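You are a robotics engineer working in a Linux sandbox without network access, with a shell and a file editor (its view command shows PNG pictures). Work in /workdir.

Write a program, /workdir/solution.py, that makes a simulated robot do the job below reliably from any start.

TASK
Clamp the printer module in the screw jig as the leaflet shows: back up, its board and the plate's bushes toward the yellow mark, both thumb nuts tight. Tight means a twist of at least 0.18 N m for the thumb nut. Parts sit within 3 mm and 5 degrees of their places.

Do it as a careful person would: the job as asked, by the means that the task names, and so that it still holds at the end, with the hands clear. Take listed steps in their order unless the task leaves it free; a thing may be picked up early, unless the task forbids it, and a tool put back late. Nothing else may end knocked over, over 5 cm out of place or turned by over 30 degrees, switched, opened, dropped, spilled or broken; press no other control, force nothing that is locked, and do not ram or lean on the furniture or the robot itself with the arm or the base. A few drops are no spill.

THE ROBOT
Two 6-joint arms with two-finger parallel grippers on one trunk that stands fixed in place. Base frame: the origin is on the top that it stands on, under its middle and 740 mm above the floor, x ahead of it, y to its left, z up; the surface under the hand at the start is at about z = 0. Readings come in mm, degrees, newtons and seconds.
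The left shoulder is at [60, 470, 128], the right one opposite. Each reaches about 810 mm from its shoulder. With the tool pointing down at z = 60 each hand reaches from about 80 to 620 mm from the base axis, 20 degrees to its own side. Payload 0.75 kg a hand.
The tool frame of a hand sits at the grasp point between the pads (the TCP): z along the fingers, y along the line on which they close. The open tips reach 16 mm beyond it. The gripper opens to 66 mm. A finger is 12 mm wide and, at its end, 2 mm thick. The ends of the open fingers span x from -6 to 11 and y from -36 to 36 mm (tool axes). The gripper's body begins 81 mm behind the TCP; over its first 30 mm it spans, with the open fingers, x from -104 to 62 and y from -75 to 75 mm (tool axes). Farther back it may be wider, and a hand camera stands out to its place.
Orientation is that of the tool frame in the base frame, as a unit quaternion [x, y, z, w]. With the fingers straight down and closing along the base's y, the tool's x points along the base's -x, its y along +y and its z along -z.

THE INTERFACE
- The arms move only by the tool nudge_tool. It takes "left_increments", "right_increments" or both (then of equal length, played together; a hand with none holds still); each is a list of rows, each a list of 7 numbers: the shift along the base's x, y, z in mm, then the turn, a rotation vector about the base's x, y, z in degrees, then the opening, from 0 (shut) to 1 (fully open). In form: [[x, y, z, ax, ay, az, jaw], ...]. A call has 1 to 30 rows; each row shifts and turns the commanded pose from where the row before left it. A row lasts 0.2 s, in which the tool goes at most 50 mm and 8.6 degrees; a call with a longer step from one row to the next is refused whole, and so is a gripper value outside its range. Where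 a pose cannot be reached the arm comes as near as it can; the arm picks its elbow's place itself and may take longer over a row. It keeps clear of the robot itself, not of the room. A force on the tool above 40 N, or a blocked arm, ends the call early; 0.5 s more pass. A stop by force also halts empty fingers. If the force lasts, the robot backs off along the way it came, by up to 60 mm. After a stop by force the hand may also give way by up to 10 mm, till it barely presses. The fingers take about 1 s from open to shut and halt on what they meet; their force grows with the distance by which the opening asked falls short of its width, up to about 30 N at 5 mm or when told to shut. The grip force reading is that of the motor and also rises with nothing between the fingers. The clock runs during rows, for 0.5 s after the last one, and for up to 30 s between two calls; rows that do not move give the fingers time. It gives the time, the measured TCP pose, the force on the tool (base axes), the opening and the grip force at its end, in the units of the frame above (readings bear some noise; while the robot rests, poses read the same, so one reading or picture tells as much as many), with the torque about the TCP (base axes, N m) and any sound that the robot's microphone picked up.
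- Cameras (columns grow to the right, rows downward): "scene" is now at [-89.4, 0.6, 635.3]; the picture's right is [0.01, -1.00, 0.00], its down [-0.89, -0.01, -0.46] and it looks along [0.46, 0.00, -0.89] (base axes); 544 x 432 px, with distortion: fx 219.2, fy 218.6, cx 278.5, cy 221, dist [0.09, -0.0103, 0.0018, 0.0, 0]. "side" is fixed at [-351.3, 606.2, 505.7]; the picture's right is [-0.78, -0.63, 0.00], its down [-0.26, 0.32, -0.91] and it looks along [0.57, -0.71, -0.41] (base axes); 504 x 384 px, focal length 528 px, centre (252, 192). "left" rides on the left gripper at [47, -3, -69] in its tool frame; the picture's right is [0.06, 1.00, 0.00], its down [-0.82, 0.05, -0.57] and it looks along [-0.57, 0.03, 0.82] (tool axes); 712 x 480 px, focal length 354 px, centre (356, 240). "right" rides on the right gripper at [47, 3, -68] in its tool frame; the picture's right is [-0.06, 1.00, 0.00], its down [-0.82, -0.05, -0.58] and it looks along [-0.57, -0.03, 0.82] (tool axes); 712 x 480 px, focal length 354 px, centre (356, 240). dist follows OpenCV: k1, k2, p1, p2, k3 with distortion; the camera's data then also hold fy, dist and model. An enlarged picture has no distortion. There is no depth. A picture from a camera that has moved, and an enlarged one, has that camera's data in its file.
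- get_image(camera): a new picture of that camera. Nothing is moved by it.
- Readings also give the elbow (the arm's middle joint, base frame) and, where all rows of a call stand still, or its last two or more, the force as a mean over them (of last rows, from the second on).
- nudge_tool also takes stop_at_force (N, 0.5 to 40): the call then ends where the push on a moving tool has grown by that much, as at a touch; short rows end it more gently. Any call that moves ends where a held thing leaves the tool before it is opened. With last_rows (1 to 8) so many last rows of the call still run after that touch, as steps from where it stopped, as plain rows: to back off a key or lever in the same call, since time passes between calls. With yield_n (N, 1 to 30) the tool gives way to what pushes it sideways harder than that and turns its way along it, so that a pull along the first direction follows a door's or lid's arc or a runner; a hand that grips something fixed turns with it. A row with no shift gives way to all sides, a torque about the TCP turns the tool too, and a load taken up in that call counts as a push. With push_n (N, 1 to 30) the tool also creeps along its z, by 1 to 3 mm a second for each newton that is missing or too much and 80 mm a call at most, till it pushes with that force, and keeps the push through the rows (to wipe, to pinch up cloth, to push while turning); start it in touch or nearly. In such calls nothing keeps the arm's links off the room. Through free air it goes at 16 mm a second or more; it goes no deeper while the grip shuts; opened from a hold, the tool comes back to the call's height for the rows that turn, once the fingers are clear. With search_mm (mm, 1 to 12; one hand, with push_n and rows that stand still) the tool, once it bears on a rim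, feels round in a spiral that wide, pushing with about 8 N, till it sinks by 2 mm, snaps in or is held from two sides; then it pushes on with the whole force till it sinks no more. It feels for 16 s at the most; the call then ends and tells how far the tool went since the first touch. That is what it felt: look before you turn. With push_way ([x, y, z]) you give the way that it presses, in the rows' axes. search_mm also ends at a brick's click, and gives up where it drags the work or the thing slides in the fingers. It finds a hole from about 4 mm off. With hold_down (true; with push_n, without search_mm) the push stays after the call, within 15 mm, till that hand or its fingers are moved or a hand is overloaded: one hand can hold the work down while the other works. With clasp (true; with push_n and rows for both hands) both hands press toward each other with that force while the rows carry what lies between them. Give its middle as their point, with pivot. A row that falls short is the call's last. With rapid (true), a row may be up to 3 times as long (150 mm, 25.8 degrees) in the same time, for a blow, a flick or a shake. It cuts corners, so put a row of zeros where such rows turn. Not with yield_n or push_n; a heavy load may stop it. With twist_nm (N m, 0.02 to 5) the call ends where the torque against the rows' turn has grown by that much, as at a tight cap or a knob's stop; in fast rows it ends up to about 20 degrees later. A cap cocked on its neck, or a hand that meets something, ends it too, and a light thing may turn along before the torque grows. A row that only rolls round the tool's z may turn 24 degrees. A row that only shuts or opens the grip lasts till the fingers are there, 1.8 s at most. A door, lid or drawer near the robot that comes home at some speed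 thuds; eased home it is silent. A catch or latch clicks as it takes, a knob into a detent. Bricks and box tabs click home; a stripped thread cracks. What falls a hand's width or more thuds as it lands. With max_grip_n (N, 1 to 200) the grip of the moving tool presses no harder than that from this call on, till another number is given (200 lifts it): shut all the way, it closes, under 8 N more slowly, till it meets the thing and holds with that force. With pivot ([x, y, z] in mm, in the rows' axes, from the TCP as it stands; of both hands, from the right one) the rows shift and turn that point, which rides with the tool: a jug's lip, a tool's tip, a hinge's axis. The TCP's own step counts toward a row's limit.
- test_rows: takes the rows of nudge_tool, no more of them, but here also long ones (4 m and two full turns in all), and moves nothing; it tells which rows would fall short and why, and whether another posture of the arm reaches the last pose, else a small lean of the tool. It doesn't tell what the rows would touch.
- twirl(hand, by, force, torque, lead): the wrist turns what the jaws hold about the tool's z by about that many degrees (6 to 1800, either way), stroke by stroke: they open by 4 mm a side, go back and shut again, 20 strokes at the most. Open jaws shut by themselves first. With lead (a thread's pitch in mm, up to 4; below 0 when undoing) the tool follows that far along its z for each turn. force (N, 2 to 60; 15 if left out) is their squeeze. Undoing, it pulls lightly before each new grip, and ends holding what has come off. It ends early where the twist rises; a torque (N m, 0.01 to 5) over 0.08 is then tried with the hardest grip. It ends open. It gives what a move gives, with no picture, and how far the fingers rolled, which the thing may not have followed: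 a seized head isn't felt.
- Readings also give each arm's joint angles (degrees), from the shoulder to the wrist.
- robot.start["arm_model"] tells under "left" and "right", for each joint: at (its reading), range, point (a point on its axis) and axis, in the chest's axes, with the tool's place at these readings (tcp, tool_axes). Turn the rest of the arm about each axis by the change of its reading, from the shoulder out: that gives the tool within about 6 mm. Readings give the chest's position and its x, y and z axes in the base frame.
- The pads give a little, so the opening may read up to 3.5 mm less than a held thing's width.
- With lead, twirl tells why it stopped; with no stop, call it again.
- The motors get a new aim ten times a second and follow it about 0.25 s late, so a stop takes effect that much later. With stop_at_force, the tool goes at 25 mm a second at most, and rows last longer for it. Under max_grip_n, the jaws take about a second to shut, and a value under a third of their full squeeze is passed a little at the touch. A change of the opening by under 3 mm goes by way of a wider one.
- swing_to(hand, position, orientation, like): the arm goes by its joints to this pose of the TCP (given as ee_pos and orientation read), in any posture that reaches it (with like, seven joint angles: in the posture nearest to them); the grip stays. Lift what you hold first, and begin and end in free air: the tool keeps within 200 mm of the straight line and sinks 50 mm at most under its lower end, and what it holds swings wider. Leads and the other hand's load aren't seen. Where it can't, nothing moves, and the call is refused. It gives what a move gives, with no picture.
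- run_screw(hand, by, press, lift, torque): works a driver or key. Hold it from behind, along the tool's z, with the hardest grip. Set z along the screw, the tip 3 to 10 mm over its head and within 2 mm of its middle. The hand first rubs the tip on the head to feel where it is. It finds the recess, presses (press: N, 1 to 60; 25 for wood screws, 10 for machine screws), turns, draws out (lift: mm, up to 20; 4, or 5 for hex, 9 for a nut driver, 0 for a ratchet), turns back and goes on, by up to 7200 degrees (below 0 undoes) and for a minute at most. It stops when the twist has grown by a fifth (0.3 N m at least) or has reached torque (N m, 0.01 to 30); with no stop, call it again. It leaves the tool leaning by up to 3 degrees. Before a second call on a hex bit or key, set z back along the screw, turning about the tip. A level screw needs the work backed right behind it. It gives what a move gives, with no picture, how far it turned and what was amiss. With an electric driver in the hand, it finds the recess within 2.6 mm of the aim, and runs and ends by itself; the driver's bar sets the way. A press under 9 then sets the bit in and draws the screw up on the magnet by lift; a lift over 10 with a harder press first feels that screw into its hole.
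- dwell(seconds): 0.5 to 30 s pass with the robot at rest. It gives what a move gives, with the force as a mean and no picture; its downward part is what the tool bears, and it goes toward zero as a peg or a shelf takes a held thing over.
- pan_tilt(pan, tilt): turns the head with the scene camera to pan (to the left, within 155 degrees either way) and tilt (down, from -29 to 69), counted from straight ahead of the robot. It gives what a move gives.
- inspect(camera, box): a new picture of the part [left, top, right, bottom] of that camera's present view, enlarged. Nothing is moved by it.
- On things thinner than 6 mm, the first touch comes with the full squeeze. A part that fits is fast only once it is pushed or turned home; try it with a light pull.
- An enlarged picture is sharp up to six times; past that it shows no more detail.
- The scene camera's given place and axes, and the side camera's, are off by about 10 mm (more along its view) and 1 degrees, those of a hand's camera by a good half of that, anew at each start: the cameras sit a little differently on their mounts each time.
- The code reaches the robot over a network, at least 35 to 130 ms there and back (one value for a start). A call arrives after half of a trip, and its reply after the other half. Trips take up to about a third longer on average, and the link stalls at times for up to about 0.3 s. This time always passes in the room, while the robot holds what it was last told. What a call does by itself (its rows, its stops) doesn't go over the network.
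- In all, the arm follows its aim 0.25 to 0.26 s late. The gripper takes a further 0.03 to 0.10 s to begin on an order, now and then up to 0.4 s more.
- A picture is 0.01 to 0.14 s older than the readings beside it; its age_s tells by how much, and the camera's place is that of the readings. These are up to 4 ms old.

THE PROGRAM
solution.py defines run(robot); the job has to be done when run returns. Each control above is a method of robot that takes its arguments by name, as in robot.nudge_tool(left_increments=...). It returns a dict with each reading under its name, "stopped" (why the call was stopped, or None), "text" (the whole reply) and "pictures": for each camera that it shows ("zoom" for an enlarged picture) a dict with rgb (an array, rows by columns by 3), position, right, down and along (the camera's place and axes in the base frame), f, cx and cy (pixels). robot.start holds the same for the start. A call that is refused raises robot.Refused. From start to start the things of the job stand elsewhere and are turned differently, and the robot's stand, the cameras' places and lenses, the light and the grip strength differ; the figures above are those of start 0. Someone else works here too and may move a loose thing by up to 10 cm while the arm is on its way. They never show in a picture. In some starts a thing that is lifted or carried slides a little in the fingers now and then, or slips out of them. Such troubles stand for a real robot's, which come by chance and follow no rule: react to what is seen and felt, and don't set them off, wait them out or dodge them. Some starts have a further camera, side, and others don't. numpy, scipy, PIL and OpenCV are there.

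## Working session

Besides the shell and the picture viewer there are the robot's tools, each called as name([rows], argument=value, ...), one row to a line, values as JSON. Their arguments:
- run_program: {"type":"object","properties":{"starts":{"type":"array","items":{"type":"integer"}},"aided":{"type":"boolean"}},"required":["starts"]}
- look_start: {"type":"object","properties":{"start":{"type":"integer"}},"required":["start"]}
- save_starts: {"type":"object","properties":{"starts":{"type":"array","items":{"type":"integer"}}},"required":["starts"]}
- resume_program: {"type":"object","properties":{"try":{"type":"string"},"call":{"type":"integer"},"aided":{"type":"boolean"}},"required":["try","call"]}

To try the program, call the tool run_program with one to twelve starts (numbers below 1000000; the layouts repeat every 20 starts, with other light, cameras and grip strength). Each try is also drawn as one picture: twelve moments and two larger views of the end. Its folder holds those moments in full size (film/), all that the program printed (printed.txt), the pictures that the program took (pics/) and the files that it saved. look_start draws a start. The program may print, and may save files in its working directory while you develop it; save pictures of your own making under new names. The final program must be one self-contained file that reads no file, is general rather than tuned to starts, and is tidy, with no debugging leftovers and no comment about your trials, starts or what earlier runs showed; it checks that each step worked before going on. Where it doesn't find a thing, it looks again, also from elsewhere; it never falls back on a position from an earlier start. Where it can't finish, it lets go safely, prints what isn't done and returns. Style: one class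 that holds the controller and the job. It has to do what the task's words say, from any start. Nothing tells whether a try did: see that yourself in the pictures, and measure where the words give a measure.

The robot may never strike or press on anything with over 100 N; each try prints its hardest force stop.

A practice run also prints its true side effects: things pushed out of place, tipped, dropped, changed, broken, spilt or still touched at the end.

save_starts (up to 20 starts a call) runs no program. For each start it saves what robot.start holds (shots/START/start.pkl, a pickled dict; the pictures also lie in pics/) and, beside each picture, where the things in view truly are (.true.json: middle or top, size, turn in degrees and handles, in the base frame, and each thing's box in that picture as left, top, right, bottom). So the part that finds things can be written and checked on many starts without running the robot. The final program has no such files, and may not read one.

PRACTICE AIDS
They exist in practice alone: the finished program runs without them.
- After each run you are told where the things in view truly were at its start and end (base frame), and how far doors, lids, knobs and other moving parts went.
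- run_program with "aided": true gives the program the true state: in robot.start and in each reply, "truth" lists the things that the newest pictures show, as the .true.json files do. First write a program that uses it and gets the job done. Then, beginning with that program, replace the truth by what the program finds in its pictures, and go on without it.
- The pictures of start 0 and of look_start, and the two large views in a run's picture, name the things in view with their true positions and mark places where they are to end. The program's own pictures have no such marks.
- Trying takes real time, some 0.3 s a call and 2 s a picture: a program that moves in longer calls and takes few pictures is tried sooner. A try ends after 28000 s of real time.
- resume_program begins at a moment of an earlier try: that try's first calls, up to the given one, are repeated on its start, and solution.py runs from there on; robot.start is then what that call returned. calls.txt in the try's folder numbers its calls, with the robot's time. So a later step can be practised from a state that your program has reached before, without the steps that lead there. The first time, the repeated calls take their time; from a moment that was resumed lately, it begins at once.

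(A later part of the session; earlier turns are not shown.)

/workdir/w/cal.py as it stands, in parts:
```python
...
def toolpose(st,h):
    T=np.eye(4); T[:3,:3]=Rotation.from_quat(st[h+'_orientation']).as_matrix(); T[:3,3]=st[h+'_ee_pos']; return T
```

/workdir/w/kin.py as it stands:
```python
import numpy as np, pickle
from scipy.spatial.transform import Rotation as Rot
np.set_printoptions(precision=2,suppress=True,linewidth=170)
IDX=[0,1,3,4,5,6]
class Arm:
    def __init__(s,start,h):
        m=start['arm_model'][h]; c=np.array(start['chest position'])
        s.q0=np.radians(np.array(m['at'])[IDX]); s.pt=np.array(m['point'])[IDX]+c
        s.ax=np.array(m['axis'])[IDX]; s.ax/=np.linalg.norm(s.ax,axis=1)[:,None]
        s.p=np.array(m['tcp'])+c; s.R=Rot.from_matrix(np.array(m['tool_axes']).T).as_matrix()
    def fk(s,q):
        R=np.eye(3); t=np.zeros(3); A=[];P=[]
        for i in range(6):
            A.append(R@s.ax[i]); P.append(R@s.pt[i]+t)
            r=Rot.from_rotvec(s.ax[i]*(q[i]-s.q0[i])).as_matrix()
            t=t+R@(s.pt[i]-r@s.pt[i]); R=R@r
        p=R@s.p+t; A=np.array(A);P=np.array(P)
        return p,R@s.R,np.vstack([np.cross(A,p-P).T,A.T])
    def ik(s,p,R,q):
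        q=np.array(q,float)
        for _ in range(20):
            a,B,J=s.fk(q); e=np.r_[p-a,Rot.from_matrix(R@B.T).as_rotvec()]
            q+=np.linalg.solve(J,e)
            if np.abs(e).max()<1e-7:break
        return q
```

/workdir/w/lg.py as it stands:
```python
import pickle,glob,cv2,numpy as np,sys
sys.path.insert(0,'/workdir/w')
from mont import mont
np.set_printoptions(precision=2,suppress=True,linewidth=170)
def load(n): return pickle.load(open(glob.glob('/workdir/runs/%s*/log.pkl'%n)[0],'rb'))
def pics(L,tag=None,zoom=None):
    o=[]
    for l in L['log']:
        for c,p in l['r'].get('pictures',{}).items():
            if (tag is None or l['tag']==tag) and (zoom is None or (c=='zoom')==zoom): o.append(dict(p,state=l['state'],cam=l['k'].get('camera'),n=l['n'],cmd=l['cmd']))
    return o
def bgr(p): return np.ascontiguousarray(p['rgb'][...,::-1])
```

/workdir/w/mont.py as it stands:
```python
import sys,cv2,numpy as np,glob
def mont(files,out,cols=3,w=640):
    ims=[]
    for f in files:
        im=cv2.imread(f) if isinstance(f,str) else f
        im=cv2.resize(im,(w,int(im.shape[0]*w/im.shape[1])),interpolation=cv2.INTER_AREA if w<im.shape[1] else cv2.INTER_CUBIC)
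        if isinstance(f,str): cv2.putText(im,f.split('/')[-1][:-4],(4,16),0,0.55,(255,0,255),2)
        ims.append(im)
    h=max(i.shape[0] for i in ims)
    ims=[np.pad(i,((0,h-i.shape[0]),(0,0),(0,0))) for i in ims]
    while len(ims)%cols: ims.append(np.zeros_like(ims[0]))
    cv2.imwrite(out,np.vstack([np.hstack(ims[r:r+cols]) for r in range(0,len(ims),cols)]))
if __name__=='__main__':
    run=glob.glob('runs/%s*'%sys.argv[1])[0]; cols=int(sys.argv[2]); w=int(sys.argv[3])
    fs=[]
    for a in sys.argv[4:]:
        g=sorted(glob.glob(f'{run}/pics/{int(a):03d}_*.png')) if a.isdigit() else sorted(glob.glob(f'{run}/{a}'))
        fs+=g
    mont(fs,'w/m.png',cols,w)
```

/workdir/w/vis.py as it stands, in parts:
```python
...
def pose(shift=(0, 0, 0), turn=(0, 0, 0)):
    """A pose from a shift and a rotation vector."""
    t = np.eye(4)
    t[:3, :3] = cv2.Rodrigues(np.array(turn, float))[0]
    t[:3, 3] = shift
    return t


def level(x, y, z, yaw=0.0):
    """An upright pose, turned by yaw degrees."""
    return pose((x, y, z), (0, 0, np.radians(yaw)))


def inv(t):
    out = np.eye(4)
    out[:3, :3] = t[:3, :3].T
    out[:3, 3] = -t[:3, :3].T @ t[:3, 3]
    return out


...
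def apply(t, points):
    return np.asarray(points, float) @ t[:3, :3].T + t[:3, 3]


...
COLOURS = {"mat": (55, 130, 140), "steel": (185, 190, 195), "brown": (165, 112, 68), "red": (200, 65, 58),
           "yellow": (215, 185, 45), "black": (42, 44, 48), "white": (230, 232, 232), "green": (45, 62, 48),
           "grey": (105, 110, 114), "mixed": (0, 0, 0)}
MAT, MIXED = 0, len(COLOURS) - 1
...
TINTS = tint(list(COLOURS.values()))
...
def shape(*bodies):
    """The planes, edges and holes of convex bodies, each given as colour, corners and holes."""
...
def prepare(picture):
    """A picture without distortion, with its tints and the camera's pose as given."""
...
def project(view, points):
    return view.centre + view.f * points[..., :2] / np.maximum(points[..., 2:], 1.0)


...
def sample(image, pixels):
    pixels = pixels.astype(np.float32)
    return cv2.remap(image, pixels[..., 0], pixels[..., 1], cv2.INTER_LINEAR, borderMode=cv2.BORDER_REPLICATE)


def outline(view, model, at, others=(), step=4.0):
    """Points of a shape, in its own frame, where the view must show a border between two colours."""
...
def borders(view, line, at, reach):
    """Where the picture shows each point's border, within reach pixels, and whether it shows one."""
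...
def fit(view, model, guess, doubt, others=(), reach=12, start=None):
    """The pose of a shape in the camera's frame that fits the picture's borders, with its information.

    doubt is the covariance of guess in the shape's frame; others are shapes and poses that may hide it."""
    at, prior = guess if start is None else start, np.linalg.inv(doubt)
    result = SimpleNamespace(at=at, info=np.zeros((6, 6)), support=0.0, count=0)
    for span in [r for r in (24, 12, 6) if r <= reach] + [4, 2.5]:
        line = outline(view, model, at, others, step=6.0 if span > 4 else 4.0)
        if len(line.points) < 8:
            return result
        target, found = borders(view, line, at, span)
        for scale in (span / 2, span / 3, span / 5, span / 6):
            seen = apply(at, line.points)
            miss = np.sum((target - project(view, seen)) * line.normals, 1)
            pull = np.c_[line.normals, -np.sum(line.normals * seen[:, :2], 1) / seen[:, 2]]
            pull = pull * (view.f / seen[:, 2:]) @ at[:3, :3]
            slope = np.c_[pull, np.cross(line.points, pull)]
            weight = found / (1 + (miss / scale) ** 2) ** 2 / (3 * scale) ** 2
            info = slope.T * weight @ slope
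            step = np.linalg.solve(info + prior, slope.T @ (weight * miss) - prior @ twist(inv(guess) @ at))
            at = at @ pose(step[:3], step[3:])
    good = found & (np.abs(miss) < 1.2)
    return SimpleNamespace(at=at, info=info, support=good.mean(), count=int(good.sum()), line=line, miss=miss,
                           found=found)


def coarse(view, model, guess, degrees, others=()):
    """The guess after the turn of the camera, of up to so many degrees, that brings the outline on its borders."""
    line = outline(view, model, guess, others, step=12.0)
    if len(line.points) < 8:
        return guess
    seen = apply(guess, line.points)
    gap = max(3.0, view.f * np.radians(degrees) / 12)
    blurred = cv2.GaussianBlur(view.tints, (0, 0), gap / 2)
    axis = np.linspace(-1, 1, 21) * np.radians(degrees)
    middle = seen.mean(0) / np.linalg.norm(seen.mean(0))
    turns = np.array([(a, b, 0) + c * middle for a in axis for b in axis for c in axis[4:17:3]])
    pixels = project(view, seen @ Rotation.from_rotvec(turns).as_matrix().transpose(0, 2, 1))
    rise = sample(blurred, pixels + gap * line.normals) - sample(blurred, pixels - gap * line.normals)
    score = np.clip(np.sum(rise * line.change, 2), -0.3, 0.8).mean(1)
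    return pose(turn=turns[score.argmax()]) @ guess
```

```bash
cd /workdir; cat > w/c2.py <<'E'
import sys; sys.path.insert(0,'w')
from cal import *
from kin import Arm,IDX
L=load('005'); h='right'; a=Arm(L['start'],h); prev=None
for l in L['log']:
    r=l['r']
    if l['name']!='nudge_tool' or h+'_increments' not in l['k']: continue
    T=toolpose(r,h); qj=np.array(r[h+'_joint angles'])[IDX]; q=a.ik(T[:3,3],T[:3,:3],np.radians(qj)); qc=a.ik(*l['cmd'][h],q)
    q=np.degrees(q);qc=np.degrees(qc)
    if prev is not None and (l['n']<8 or 38<l['n']<110 or l['n']>200): print(l['n'],'dc',(qc-prev[0]).round(1),'dq',(qj-prev[1]).round(1),'lag',(qc-qj).round(1),'ik-j',(q-qj).round(1))
    prev=qc,qj
E
python3 w/c2.py | sed 's/  */ /g'; cat runs/005_start0/calls.txt | head -8
```

```text
4 dc [ 0. -0. 0. -0. -0. 0.] dq [-0.1 -0.2 0.2 0. -0.2 0. ] lag [-0. -0.2 0.7 0.1 -0.6 -0.2] ik-j [ 0. 0. -0. -0. 0.1 0. ]
7 dc [ 30.8 46. -49.5 0. 3.6 10.8] dq [ 31. 44.8 -47.6 -0.4 2.5 11.1] lag [-0.2 1. -1.2 0.5 0.5 -0.5] ik-j [-0. 0. -0. 0. 0. 0.1]
39 dc [ 0.6 -0. 0. 0. 0. 0. ] dq [0.6 0. 0. 0. 0. 0. ] lag [-0.1 0.8 -1. 0.4 0.7 -0.5] ik-j [ 0. -0. 0.1 -0. -0. 0. ]
41 dc [ 0. 0.6 0. -0. -0. -0. ] dq [ 0. 0.3 0. 0. 0.1 -0.2] lag [-0.1 1.1 -1. 0.4 0.6 -0.3] ik-j [ 0.1 -0.1 0.2 -0. -0.1 0.1]
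43 dc [ 0. 0.6 -0. 0. 0. 0. ] dq [0. 0.7 0. 0. 0.1 0. ] lag [-0.1 1. -1. 0.4 0.5 -0.3] ik-j [ 0. -0. 0.2 0. -0.1 0. ]
45 dc [ 0. 0.6 0. -0. 0. 0. ] dq [0. 0.4 0. 0.1 0. 0. ] lag [-0.1 1.2 -1. 0.3 0.5 -0.3] ik-j [ 0.1 0.1 -0.1 -0. 0.1 0.1]
47 dc [ 0. 0.6 -0. 0. 0. 0. ] dq [0. 0.6 0. 0. 0. 0. ] lag [-0.1 1.2 -1. 0.3 0.5 -0.3] ik-j [ 0. -0. 0. 0. -0.1 -0. ]
49 dc [ 0. -0.6 -0. -0. 0. 0. ] dq [0.1 0. 0. 0. 0.1 0. ] lag [-0.2 0.6 -1. 0.3 0.4 -0.3] ik-j [-0.1 0. 0. 0.1 -0. -0. ]
51 dc [ 0. -0.6 0. 0. -0. 0. ] dq [ 0. 0. -0.1 0. 0. 0. ] lag [-0.2 -0. -0.9 0.3 0.4 -0.3] ik-j [-0.1 0. 0.1 0.1 -0. -0. ]
53 dc [ 0. -0.6 0. -0. -0. -0. ] dq [ 0. 0. 0. -0.1 0. 0. ] lag [-0.2 -0.6 -0.9 0.4 0.4 -0.3] ik-j [-0. 0.1 -0. 0.1 0.1 -0.1]
55 dc [ 0. -0.6 0. 0. 0. 0. ] dq [ 0. -0.1 0. 0. 0. 0. ] lag [-0.2 -1.1 -0.9 0.4 0.4 -0.3] ik-j [ 0. 0. -0. -0. 0.1 0. ]
57 dc [-0. -0.6 -0. -0. 0. -0. ] dq [ 0. -0.8 0. 0. -0.3 0. ] lag [-0.2 -0.9 -0.9 0.4 0.7 -0.3] ik-j [ 0. 0. 0. 0. 0.1 -0. ]
59 dc [ 0. -0.6 0. 0. -0. -0. ] dq [ 0. -0.4 0. 0.1 0.1 0. ] lag [-0.2 -1.1 -0.9 0.3 0.6 -0.3] ik-j [ 0. -0.1 0.2 0. -0.2 -0. ]
61 dc [ 0. -0.6 -0. 0. 0. 0. ] dq [ 0. -0.5 -0.1 -0.2 0.2 0. ] lag [-0.2 -1.2 -0.8 0.5 0.4 -0.3] ik-j [ 0. 0.1 -0. 0. 0.1 -0. ]
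63 dc [ 0. -0.6 0. -0. -0. 0. ] dq [ 0. -0.7 0. 0.3 0.1 0. ] lag [-0.2 -1.1 -0.8 0.2 0.3 -0.3] ik-j [-0. -0. 0.1 0. -0. -0.1]
65 dc [ 0. 0.6 -0. 0. 0. 0. ] dq [ 0. 0. 0. -0.1 -0.1 0. ] lag [-0.2 -0.5 -0.8 0.3 0.4 -0.3] ik-j [-0. -0.1 0. 0.1 -0. -0.1]
67 dc [ 0. 0.6 0. -0. -0. -0. ] dq [ 0. -0.1 0. 0. 0. 0. ] lag [-0.2 0.2 -0.8 0.3 0.4 -0.3] ik-j [-0. 0. 0. 0.1 0. -0.1]
69 dc [ 0. 0.6 -0. 0. 0. 0. ] dq [0. 0. 0. 0. 0. 0.] lag [-0.2 0.8 -0.8 0.3 0.4 -0.3] ik-j [ 0. 0. 0. -0. -0. 0.1]
71 dc [ 0. 0.6 -0. 0. 0. 0. ] dq [ 0. 0.1 0. -0.1 -0.2 0. ] lag [-0.2 1.3 -0.8 0.4 0.6 -0.3] ik-j [-0. 0.1 -0.2 0.1 0.2 0.1]
73 dc [ 0. 0. 0.6 -0. 0. 0. ] dq [0. 0.2 0.4 0. 0. 0. ] lag [-0.2 1.1 -0.6 0.4 0.6 -0.3] ik-j [-0. -0. 0.1 0.1 -0.1 0. ]
75 dc [ 0. -0. 0.6 0. 0. 0. ] dq [ 0. 0. 0.9 0. -0.1 0. ] lag [-0.2 1.1 -0.9 0.4 0.7 -0.3] ik-j [-0. -0.1 0.2 0.1 -0.2 0.1]
77 dc [ 0. 0. 0.6 -0. -0. 0. ] dq [0. 0. 0.3 0. 0.1 0. ] lag [-0.2 1.1 -0.6 0.4 0.6 -0.3] ik-j [-0. -0. 0.1 0. -0.1 0.1]
79 dc [ 0. -0. 0.6 -0. 0. 0. ] dq [0. 0.1 0.7 0. 0. 0. ] lag [-0.2 1. -0.7 0.4 0.6 -0.3] ik-j [-0. 0. -0.1 0. 0.2 0.1]
81 dc [ 0. 0. -0.6 0. 0. -0. ] dq [0. 0. 0. 0. 0.1 0. ] lag [-0.2 1. -1.3 0.4 0.5 -0.3] ik-j [-0. 0.1 -0.1 0. 0. 0.1]
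83 dc [ 0. -0. -0.6 0. 0. 0. ] dq [ 0. 0.1 -0.8 0. 0. 0. ] lag [-0.2 0.9 -1.1 0.4 0.5 -0.3] ik-j [ 0. 0. -0. 0. 0.1 0.1]
85 dc [ 0. 0. -0.6 -0. 0. 0. ] dq [ 0. 0.1 -0.8 0. 0.1 0. ] lag [-0.2 0.8 -0.9 0.4 0.4 -0.3] ik-j [-0. -0.1 0.1 0.1 -0.1 -0.1]
87 dc [ 0. -0. -0.6 0. 0. 0. ] dq [ 0. 0. -0.3 0.1 0.1 0. ] lag [-0.2 0.8 -1.2 0.3 0.3 -0.3] ik-j [ 0. 0. 0. -0.1 -0. -0. ]
89 dc [-0. 0. -0.6 -0. 0. -0. ] dq [ 0. 0.1 -1. 0. 0.2 0. ] lag [-0.2 0.7 -0.8 0.3 0.1 -0.3] ik-j [-0. -0.1 0.1 0. -0. 0. ]
91 dc [ 0. -0. -0.6 -0. -0. 0. ] dq [ 0. 0. -0.6 0. -0.1 0. ] lag [-0.2 0.7 -0.8 0.3 0.2 -0.3] ik-j [ 0. -0. 0.1 -0.1 -0. 0.1]
93 dc [ 0. 0. -0.6 0. 0. 0. ] dq [ 0. 0. -0.4 0. 0. 0. ] lag [-0.2 0.7 -1. 0.3 0.2 -0.3] ik-j [-0. 0.1 -0. -0.1 0. 0.1]
95 dc [ 0. -0. -0.6 -0. 0. 0. ] dq [ 0. 0.1 -0.5 -0.1 -0.3 0. ] lag [-0.2 0.6 -1.1 0.4 0.5 -0.3] ik-j [-0. -0.1 0.2 0. -0.2 -0.1]
97 dc [ 0. -0. 0.6 0. 0. 0. ] dq [ 0. 0. -0.1 0. 0.2 0. ] lag [-0.2 0.6 -0.4 0.4 0.3 -0.3] ik-j [-0. 0. -0. 0.1 0. 0. ]
99 dc [-0. 0. 0.6 0. 0. -0. ] dq [0. 0. 0.5 0.1 0. 0. ] lag [-0.2 0.6 -0.3 0.3 0.3 -0.3] ik-j [ 0. 0. 0.1 -0.1 0. 0.1]
101 dc [ 0. 0. 0.6 0. 0. -0. ] dq [0. 0. 0.5 0. 0. 0. ] lag [-0.2 0.6 -0.2 0.3 0.3 -0.3] ik-j [ 0. -0.1 0.2 -0. -0.1 0.1]
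103 dc [ 0. -0. 0.6 -0. 0. 0. ] dq [0. 0. 0.6 0. 0. 0. ] lag [-0.2 0.6 -0.2 0.3 0.3 -0.3] ik-j [-0. 0. -0.1 -0. 0. 0.1]
105 dc [ 0. -0. 0. 1. -0. 0.] dq [ 0. 0. 0.3 0.6 -0.1 0. ] lag [-0.2 0.6 -0.5 0.7 0.4 -0.3] ik-j [ 0. -0. 0.1 0. 0. 0. ]
107 dc [0. 0. 0. 1. 0. 0.] dq [0. 0. 0. 1.2 0.1 0.1] lag [-0.2 0.6 -0.5 0.5 0.3 -0.4] ik-j [-0. 0. -0. 0. 0.1 -0. ]
109 dc [ 0. 0. -0. 1. 0. 0.] dq [0. 0. 0. 0.9 0.1 0. ] lag [-0.2 0.6 -0.5 0.6 0.2 -0.4] ik-j [ 0. -0.1 0.2 -0. -0.2 -0. ]
201 dc [-1.2 1.9 -3.1 -0.9 1. 58.8] dq [-0.8 2. -3.9 -1.6 2.3 59. ] lag [-0.6 0.2 -0. 1. -0.8 -0.2] ik-j [ 0. -0.1 0.2 0. -0.1 -0.2]
203 dc [ 0. -8.2 14.5 4.9 -13.2 -30.8] dq [ 0. -6.4 14.2 4.8 -13.4 -30. ] lag [-0.6 -1.6 0.3 1.2 -0.6 -1. ] ik-j [-0. -0.1 0.1 0.1 -0.1 -0. ]
205 dc [ 2.8 14.5 -23.2 -9.1 26.3 -26.9] dq [ 2.2 11.7 -21.2 -8.1 24.7 -27.7] lag [-0. 1.2 -1.6 0.2 0.9 -0.2] ik-j [ 0. 0. -0. 0. 0.1 -0.1]
207 dc [ -6.9 -5.7 7.6 9.6 -9.2 -36.3] dq [ -6.7 -3.3 6.7 9.8 -8.7 -36.1] lag [-0.2 -1.2 -0.7 0. 0.4 -0.4] ik-j [-0.1 -0. -0.1 0. 0. 0. ]
209 dc [ 2.4 -5.2 9.2 -0. -7.2 -28. ] dq [ 1.8 -5. 8.5 0.8 -6.4 -28.3] lag [ 0.4 -1.4 -0.1 -0.8 -0.3 -0.1] ik-j [ 0.1 -0.1 0.1 -0. -0.1 -0. ]
211 dc [ 1.5 1.1 -2.1 -8.9 -2. -27.7] dq [ 1.3 0. -2.3 -8.2 -0.9 -28.3] lag [ 0.6 -0.3 0.2 -1.5 -1.4 0.5] ik-j [ 0.1 0. -0. -0.1 0. 0.1]
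213 dc [ -3.6 -2. 0.6 3. 1.2 -34. ] dq [ -3.3 0. -0.2 2.6 1.7 -33.6] lag [ 0.3 -2.3 1. -1.1 -1.9 0.1] ik-j [ 0. 0. -0. 0.1 0. 0. ]
215 dc [ 4.2 19. -34.3 -1.9 25.6 -26.8] dq [ 4.1 20. -40.6 -2.2 28.7 -26.7] lag [ 0.3 -3.3 7.2 -0.8 -5. -0. ] ik-j [ 0. -0.2 0.4 0. -0.3 0.1]
217 dc [-0.7 -5.7 13.8 3.3 -4.1 30.3] dq [-0.5 -5.9 18.7 3.4 -6.7 30.3] lag [ 0.2 -3.1 2.3 -0.9 -2.4 -0.1] ik-j [ 0. -0. 0. 0. -0. -0.]
219 dc [ 0.5 -10. 20.2 -6.3 -18.5 61. ] dq [ 0.3 -11.9 22.9 -6.2 -21. 60.2] lag [ 0.4 -1.3 -0.4 -0.9 0.1 0.7] ik-j [ 0. 0. 0.1 -0.1 -0. 0.1]
221 dc [ 3.2 1.7 -3.6 -0.1 -0.8 63.1] dq [ 3.7 0. -2.2 -1.3 -1.5 63.8] lag [-0.1 0.5 -1.8 0.3 0.8 0. ] ik-j [-0. 0. 0.1 0.1 0. 0. ]
1 2.2 s nudge_tool
2 4.8 s nudge_tool
3 4.9 s get_image
4 7.3 s nudge_tool
5 7.3 s get_image
6 7.5 s inspect
7 10.8 s nudge_tool
8 10.9 s get_image
```

```bash
cd /workdir; cat > w/c3.py <<'E'
import sys,json; sys.path.insert(0,'w')
from cal import *
ims=[];big=[]
for i in range(20):
    s=pickle.load(open(f'shots/{i}/start.pkl','rb')); v=prepare(s['pictures']['scene']); T=json.load(open(f'shots/{i}/pics/000_scene.true.json'))['things']
    out=[]
    for t in T[:5]:
        c=np.array(t['centre']); 
        if 'nut' in t['name']: c[2]=16
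        P=c+np.array([(x,y,0) for x in (-6,0,6) for y in (-6,0,6)])
        px=project(v,apply(inv(v.given),P))
        out.append(np.median(sample(v.tints,px[None])[0],0))
    print(i,T[5]['yaw'],T[5]['centre'],[t['foot_top_z'][0] for t in T[:3]],[tuple(map(int,t['centre'][:2]))+(int(t['yaw']),) for t in T[:5]],s['head pan, tilt'])
    X,Y=np.meshgrid(np.arange(600,0,-2.),np.arange(450,-450,-2.),indexing='ij'); im=sample(v.rgb,project(v,apply(inv(v.given),np.stack([X,Y,0*X+10],-1))))
    ims.append(np.ascontiguousarray(im[...,::-1]).astype(np.uint8))
mont(ims,'w/m.png',4,450)
E
python3 w/c3.py
```

```text
0 -91.0 [531.0, 17.0, 133.0] [0.0, 0.0, 0.0] [(175, 164, -137), (300, 241, 87), (329, -197, -39), (115, -110, 167), (367, -41, 12)] [0.6, 62.5]
1 -92.0 [607.0, -62.0, 133.0] [0.0, 0.0, 0.0] [(388, 226, 57), (431, 55, 58), (379, -269, -32), (201, -122, -144), (405, -81, -44)] [3.3, 52.9]
2 -91.0 [580.0, -19.0, 133.0] [0.0, 0.0, 0.0] [(55, 201, 148), (323, 233, 100), (327, -245, 131), (193, -153, 117), (321, -146, -91)] [13.3, 65.3]
3 130.0 [465.0, -410.0, 15.0] [0.0, 0.0, 0.0] [(124, 164, 31), (308, 234, 98), (371, -293, -91), (367, -37, 35), (302, -234, -59)] [-4.8, 63.0]
4 -90.0 [608.0, -111.0, 133.0] [0.0, 0.0, 0.0] [(246, 227, 58), (436, 131, 85), (184, -243, 66), (430, -131, 49), (354, -232, -166)] [-3.8, 56.3]
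5 -92.0 [617.0, 38.0, 133.0] [0.0, 0.0, 0.0] [(224, 147, 37), (437, 140, 76), (419, -169, 114), (444, 44, -86), (322, -150, -79)] [2.8, 59.8]
6 -90.0 [566.0, -49.0, 133.0] [0.0, 0.0, 0.0] [(110, 156, 87), (334, 184, 62), (183, -161, 161), (186, 127, 52), (395, -172, -177)] [15.4, 64.0]
7 -88.0 [599.0, 19.0, 133.0] [0.0, 0.0, 0.0] [(205, 192, 66), (333, 181, 82), (160, -92, -120), (458, -15, 27), (349, -183, -155)] [-0.3, 64.8]
8 -90.0 [624.0, -40.0, 133.0] [0.0, 0.0, 0.0] [(130, -9, 98), (408, 163, 89), (281, -322, -164), (431, -148, -57), (220, -102, -79)] [-17.5, 56.3]
9 -90.0 [630.0, 28.0, 133.0] [0.0, 0.0, 0.0] [(444, 35, -79), (347, 223, 87), (282, -339, 82), (357, 134, -85), (180, -36, 87)] [-5.8, 57.9]
10 -90.0 [624.0, 10.0, 133.0] [0.0, 0.0, 0.0] [(285, 190, 151), (435, 196, 82), (428, -65, -118), (227, 53, -31), (405, -228, -42)] [-0.2, 58.3]
11 -95.0 [602.0, -70.0, 133.0] [0.0, 0.0, 0.0] [(242, 222, 143), (426, 168, 102), (362, -218, 93), (228, 101, -91), (274, -137, -117)] [3.5, 59.8]
12 -89.0 [578.0, -65.0, 133.0] [0.0, 0.0, 0.0] [(299, 249, -26), (380, 103, 89), (361, -196, 18), (156, 116, -154), (383, -30, -121)] [11.0, 63.7]
13 -90.0 [524.0, 10.0, 133.0] [0.0, 0.0, 0.0] [(204, 298, -118), (351, 171, 117), (267, -190, -110), (354, 57, 143), (324, -63, 23)] [15.7, 66.7]
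14 -89.0 [615.0, -57.0, 133.0] [0.0, 0.0, 0.0] [(257, 182, -76), (413, 117, 69), (168, -314, 13), (395, -295, -55), (341, -226, 165)] [-15.4, 60.2]
15 -87.0 [616.0, -8.0, 133.0] [0.0, 0.0, 0.0] [(229, 240, -172), (397, 185, 106), (302, -345, -136), (415, -158, 30), (425, -67, 89)] [-8.7, 59.8]
16 130.0 [465.0, -460.0, 15.0] [0.0, 0.0, 0.0] [(118, -133, 117), (239, 122, 61), (303, -226, 58), (342, -393, 119), (414, -127, 144)] [-15.7, 57.5]
17 -94.0 [616.0, -8.0, 133.0] [0.0, 0.0, 0.0] [(205, 250, -17), (431, 126, 54), (483, -328, -104), (141, -125, 167), (163, 33, 12)] [-0.4, 59.7]
18 -88.0 [315.0, 500.0, 16.0] [0.0, 0.0, 0.0] [(268, 347, 128), (298, 170, 69), (445, -73, -112), (455, 86, -137), (397, 87, 99)] [14.9, 55.2]
19 -92.0 [504.0, -60.0, 133.0] [0.0, 0.0, 0.0] [(94, 181, 125), (243, 102, 108), (275, -447, 82), (250, -248, -54), (316, -22, 148)] [-8.6, 66.9]
```

View /workdir/w/m.png

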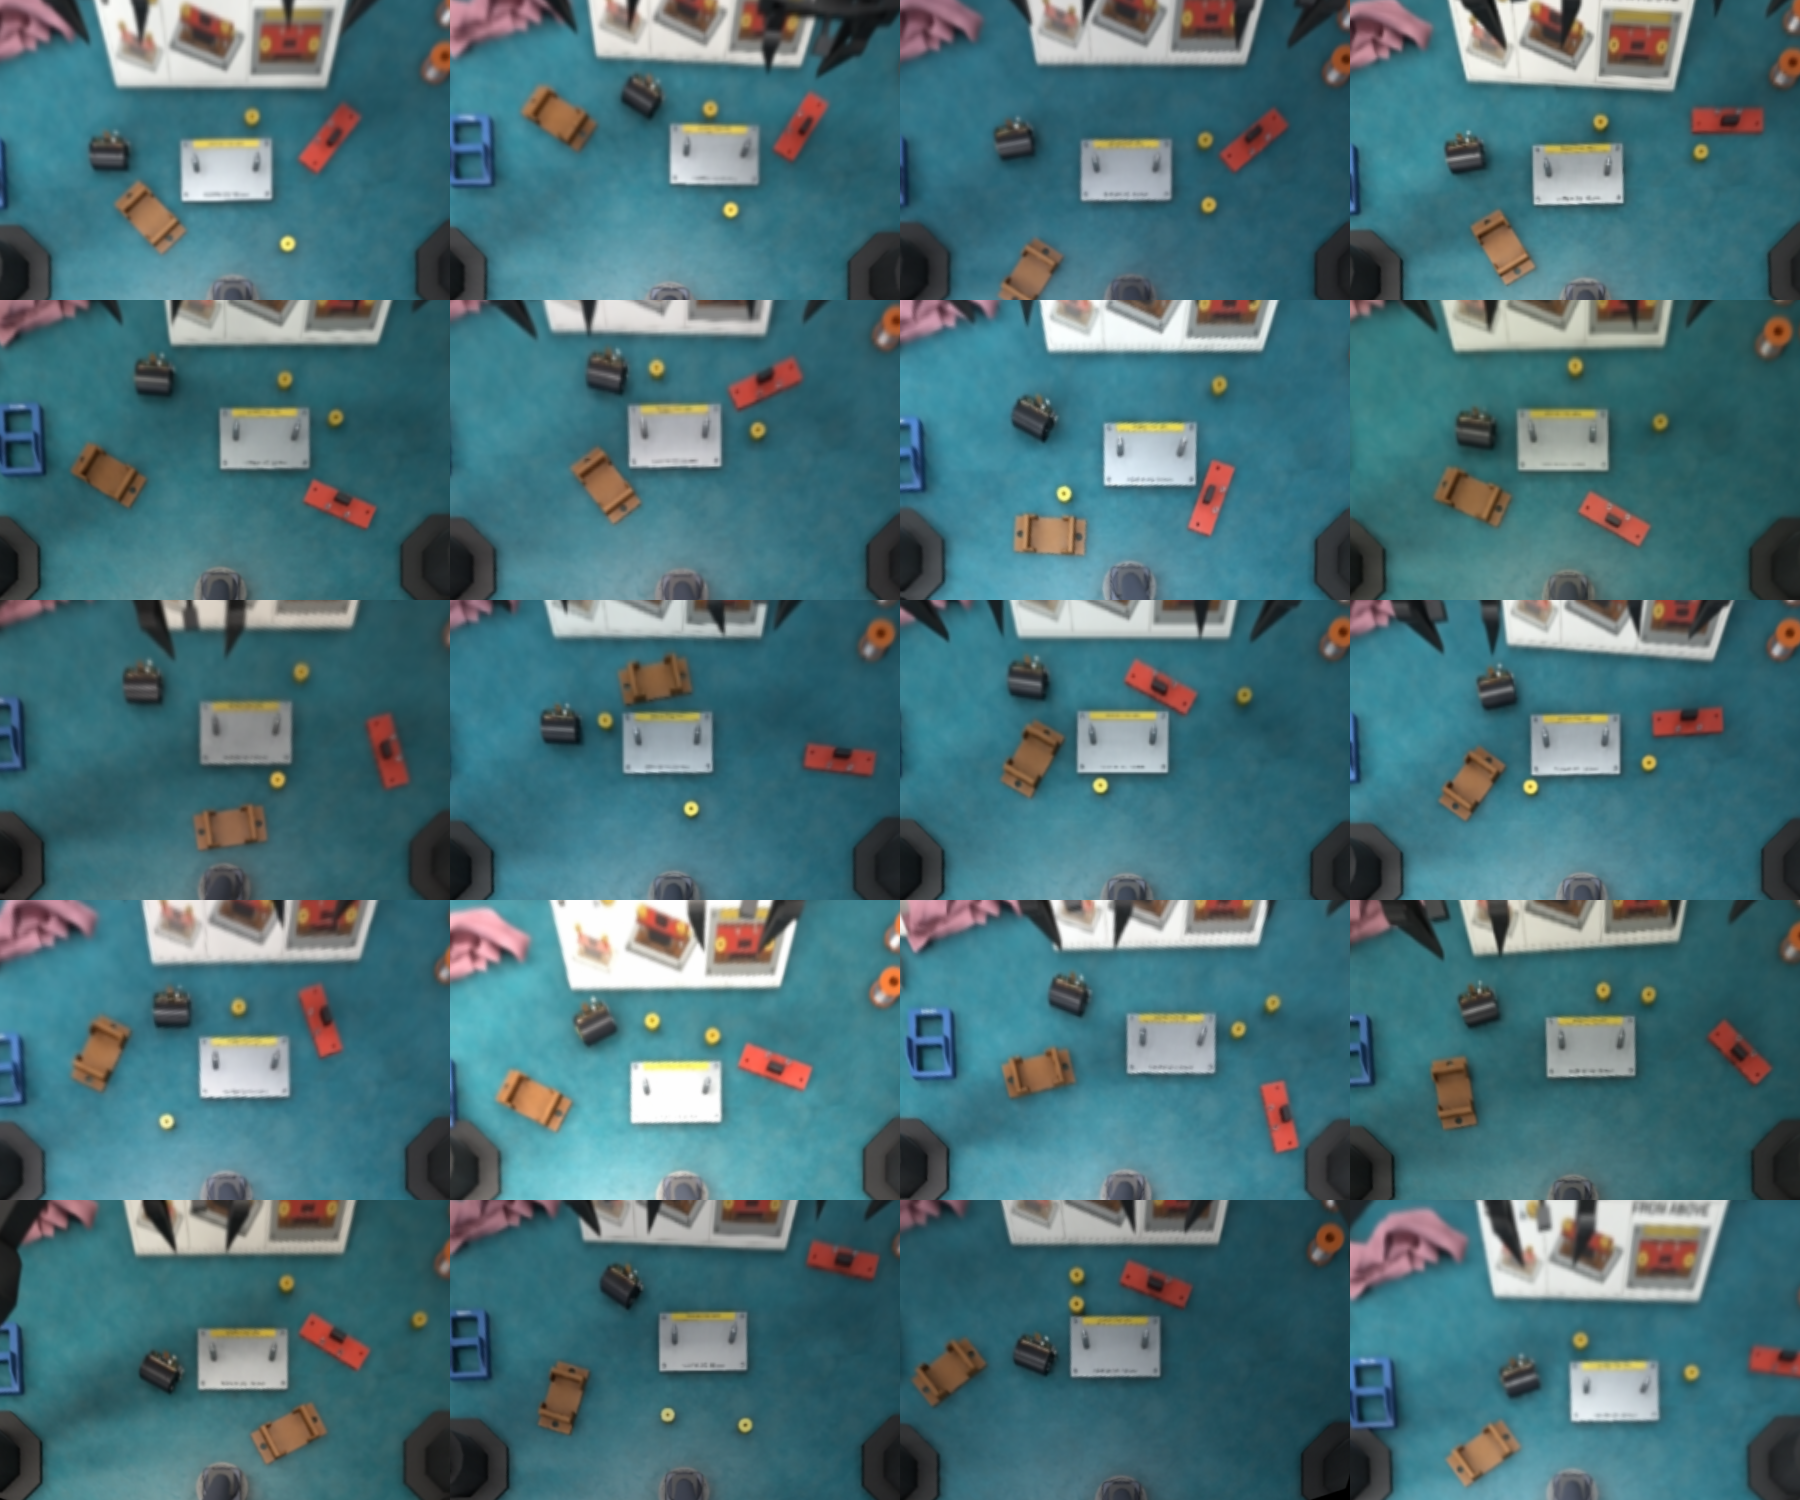

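```bash
cd /workdir; mkdir -p src; python3 - <<'E'
s=open('w/vis.py').read()
s=s[:s.index('def coarse(')]
s='"""Clamps the printer module in the screw jig: nest, module, guide plate, two thumb nuts."""\n'+s
s=s.replace('''    good = found & (np.abs(miss) < 1.2)
    return SimpleNamespace(at=at, info=info, support=good.mean(), count=int(good.sum()), line=line, miss=miss,
                           found=found)
''','''    good = found & (np.abs(miss) < 1.5)
    share = np.minimum(1, 30 / np.bincount(line.inside)[line.inside])
    return SimpleNamespace(at=at, info=info * min(1, 80 / len(good)), support=np.average(good, weights=share),
                           count=int(good.sum()), line=line, miss=miss, found=found)
''')
s+='''def rough(view, model, guess, doubt, others=()):
    """The pose, among many drawn from the doubt about guess, that brings the outline nearest to its borders."""
    chance, best, cloud = np.random.default_rng(0), np.zeros(6), 2 * doubt
    for _ in range(4):
        line = outline(view, model, guess @ pose(best[:3], best[3:]), others, step=9.0)
        if len(line.points) < 8:
            break
        draws = np.r_[[best], chance.multivariate_normal(best, cloud, 700)]
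        moved = line.points @ Rotation.from_rotvec(draws[:, 3:]).as_matrix().transpose(0, 2, 1) + draws[:, None, :3]
        pixels = project(view, apply(guess, moved))
        scatter = np.median(np.linalg.norm(pixels - pixels[0], axis=2))
        if scatter < 3:
            break
        gap = np.clip(scatter / 4, 2, 14)
        blurred = cv2.GaussianBlur(view.tints, (0, 0), gap / 2)
        rise = sample(blurred, pixels + gap * line.normals) - sample(blurred, pixels - gap * line.normals)
        order = np.argsort(-np.clip(np.sum(rise * line.change, 2), -0.3, 0.8).mean(1))
        best, cloud = draws[order[0]], np.cov(draws[order[:25]].T) + 0.03 * cloud
    return guess @ pose(best[:3], best[3:])


GRID = 3.0
TABLE = np.stack(np.meshgrid(np.arange(-60, 660, GRID), np.arange(-600, 600, GRID), indexing="ij"), -1)


def colour_map(view, camera, height):
    """The nearest known colour at each point of the table's grid, at this height; -1 where it is out of view."""
    seen = apply(inv(camera), np.dstack([TABLE, np.full(TABLE.shape[:2], height)]))
    pixels = project(view, seen)
    inside = (seen[..., 2] > 20) & np.all((pixels > 0) & (pixels < view.size - 1), 2)
    tints = sample(view.tints, pixels)
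    mat = inside & (tints[..., 0] < -0.12)
    if mat.any():
        tints[..., 2] += TINTS[MAT, 2] - np.median(tints[mat, 2])
    apart = np.linalg.norm((tints[:, :, None] - TINTS[:MIXED]) * (1, 1.5, 0.6), axis=3)
    return np.where(inside, apart.argmin(2), -1)


def patches(colours, names, size, count):
    """Middles and turns of the likeliest patches of these colours and this size with bare mat round them."""
    own = np.isin(colours, [list(COLOURS).index(name) for name in names]).astype(np.float32)
    apart = 0.5 * (colours == MAT).astype(np.float32) + 0.5 * (1 - own)
    axis = np.arange(-1, 1.001, 1 / (np.hypot(*size) // (2 * GRID) + 8)) * (np.hypot(*size) // (2 * GRID) + 8) * GRID
    turns, scores = np.arange(0, 180, 6) if size[0] != size[1] else [0], []
    for turn in turns:
        local = np.dstack(np.meshgrid(axis, axis, indexing="ij")) @ level(0, 0, 0, turn)[:2, :2]
        beyond = np.max(np.abs(local) - np.array(size) / 2, 2)
        core, ring = beyond < 0, (beyond > 5) & (beyond < 17)
        scores.append(cv2.filter2D(own, -1, core / core.sum(), borderType=cv2.BORDER_CONSTANT)
                      * cv2.filter2D(apart, -1, ring / ring.sum(), borderType=cv2.BORDER_CONSTANT) ** 2)
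    score, found = np.max(scores, 0), []
    while len(found) < count and score.max() > 0.2:
        cell = np.unravel_index(score.argmax(), score.shape)
        found.append((*TABLE[cell], turns[np.argmax([s[cell] for s in scores])], score.max()))
        score[np.linalg.norm(TABLE - TABLE[cell], axis=2) < size[0]] = 0
    return found
'''
open('src/a_vis.py','w').write(s)
E
cat > w/c4.py <<'E'
import sys,json,time; sys.path.insert(0,'w'); sys.path.insert(0,'src')
from lg import *
from a_vis import *
ims=[]
K={'jig':(('steel','white','yellow','grey'),(180,120),10),'nest':(('brown',),(140,70),10),'module':(('black','green','grey'),(64,64),18),'plate':(('red',),(140,47),6),'nut':(('yellow',),(26,26),10)}
for i in range(20):
    s=pickle.load(open(f'shots/{i}/start.pkl','rb')); v=prepare(s['pictures']['scene']); T=json.load(open(f'shots/{i}/pics/000_scene.true.json'))['things']
    t=time.time(); C=colour_map(v,v.given,10); out=''
    for k,(c,sz,h) in K.items():
        P=patches(C,c,sz,4); out+=' |'+k[:3]
        for p in P:
            d=[np.hypot(x['centre'][0]-p[0],x['centre'][1]-p[1]) for x in T if k in x['name'].split()[-1]]
            out+=' %.2f(%d)'%(p[3],min(d) if d else 0)
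    print(i,out,'%.1f'%(time.time()-t))
    ims.append(np.array(list(COLOURS.values()),np.uint8)[C][::-1,::-1,::-1].copy())
mont(ims,'w/m.png',4,450)
E
python3 w/c4.py
```

```text
0  |jig 0.81(0) 0.32(0) 0.30(0) 0.29(0) |nes 0.81(17) 0.33(732) 0.22(399) |mod 0.85(10) 0.31(676) 0.29(742) 0.29(262) |pla 0.54(11) |nut 1.7
1  |jig 0.87(0) 0.56(0) 0.30(0) 0.28(0) |nes 0.80(23) 0.23(745) 0.21(482) |mod 0.80(489) 0.77(20) 0.53(513) 0.38(240) |pla 0.57(35) |nut 0.26(23) 1.9
2  |jig 0.93(0) 0.45(0) 0.37(0) 0.29(0) |nes 0.72(13) 0.34(821) |mod 0.85(11) 0.32(632) 0.30(408) 0.28(665) |pla 0.57(14) |nut 0.30(15) 0.22(13) 1.8
3  |jig 0.92(0) 0.49(0) 0.32(0) 0.26(0) |nes 0.81(27) 0.33(741) 0.21(527) |mod 0.83(18) 0.33(659) 0.26(584) 0.26(419) |pla 0.55(14) |nut 0.26(19) 0.22(19) 1.8
4  |jig 0.93(0) 0.56(0) 0.29(0) 0.29(0) |nes 0.87(9) 0.23(766) |mod 0.80(19) 0.76(406) 0.51(430) 0.33(209) |pla 0.62(17) |nut 0.30(13) 0.29(13) 2.1
5  |jig 0.72(0) 0.27(0) 0.27(0) 0.27(0) |nes 0.80(11) 0.30(729) 0.21(387) |mod 0.66(22) 0.36(465) 0.34(566) 0.29(426) |pla 0.50(17) |nut 2.0
6  |jig 0.88(0) 0.40(0) 0.29(0) 0.27(0) |nes 0.76(19) 0.26(745) 0.24(345) |mod 0.74(35) 0.40(368) 0.35(745) 0.35(376) |pla 0.51(23) |nut 0.24(35) 1.9
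7  |jig 0.89(0) 0.30(0) 0.29(0) 0.25(0) |nes 0.85(12) 0.41(270) 0.33(729) |mod 0.80(19) 0.34(506) 0.32(353) 0.30(591) |pla 0.30(14) |nut 0.36(13) 0.33(13) 1.9
8  |jig 0.70(0) 0.27(0) 0.27(0) 0.25(0) |nes 0.63(17) 0.26(356) 0.23(611) |mod 0.71(24) 0.34(127) 0.33(405) 0.33(633) |pla 0.44(16) |nut 2.1
9  |jig 0.89(0) 0.29(0) 0.29(0) 0.27(0) |nes 0.71(5) 0.36(503) 0.22(397) |mod 0.91(10) 0.40(531) 0.33(286) 0.29(629) |pla 0.53(12) |nut 2.1
10  |jig 0.83(0) 0.29(0) 0.27(0) 0.26(0) |nes 0.82(4) 0.34(724) 0.23(298) |mod 0.78(9) 0.33(497) 0.32(614) 0.27(713) |pla 0.50(7) |nut 0.22(12) 2.1
11  |jig 0.89(0) 0.29(0) 0.28(0) 0.26(0) |nes 0.81(15) 0.35(763) |mod 0.81(9) 0.32(178) 0.29(581) 0.27(630) |pla 0.62(8) |nut 0.35(10) 0.26(15) 2.2
12  |jig 0.90(0) 0.37(0) 0.30(0) 0.30(0) |nes 0.77(5) 0.32(786) 0.21(438) |mod 0.93(8) 0.43(455) 0.35(476) 0.31(607) |pla 0.56(7) |nut 2.0
13  |jig 0.87(0) 0.41(0) 0.28(0) 0.28(0) |nes 0.85(16) 0.37(821) 0.22(499) |mod 0.65(10) 0.28(641) 0.24(588) 0.23(216) |pla 0.60(8) |nut 0.40(12) 0.31(12) 2.1
14  |jig 0.91(0) 0.37(0) 0.27(0) 0.25(0) |nes 0.78(8) 0.21(727) |mod 0.83(6) 0.67(391) 0.59(414) 0.36(591) |pla 0.59(8) |nut 1.8
15  |jig 0.93(0) 0.31(0) 0.31(0) 0.25(0) |nes 0.85(13) 0.34(806) 0.25(570) |mod 0.71(9) 0.38(368) 0.38(567) 0.32(392) |pla 0.52(18) |nut 0.35(12) 0.30(13) 1.8
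16  |jig 0.90(0) 0.29(0) 0.26(0) 0.24(0) |nes 0.67(18) 0.30(541) |mod 0.69(23) 0.29(687) 0.27(696) 0.26(359) |pla 0.63(13) |nut 0.23(18) 0.22(18) 2.0
17  |jig 0.93(0) 0.40(0) 0.32(0) 0.26(0) |nes 0.82(25) 0.26(826) 0.22(642) |mod 0.83(412) 0.74(18) 0.59(438) 0.32(561) |pla 0.50(8) |nut 1.8
18  |jig 0.90(0) 0.33(0) 0.29(0) 0.28(0) |nes 0.77(12) 0.24(437) 0.22(771) |mod 0.76(10) 0.27(596) 0.25(347) 0.25(335) |pla 0.53(18) |nut 0.24(12) 1.8
19  |jig 0.93(0) 0.53(0) 0.39(0) 0.32(0) |nes 0.74(2) 0.25(771) 0.21(624) |mod 0.88(10) 0.74(432) 0.29(656) 0.29(593) |pla 0.52(30) |nut 1.8
```

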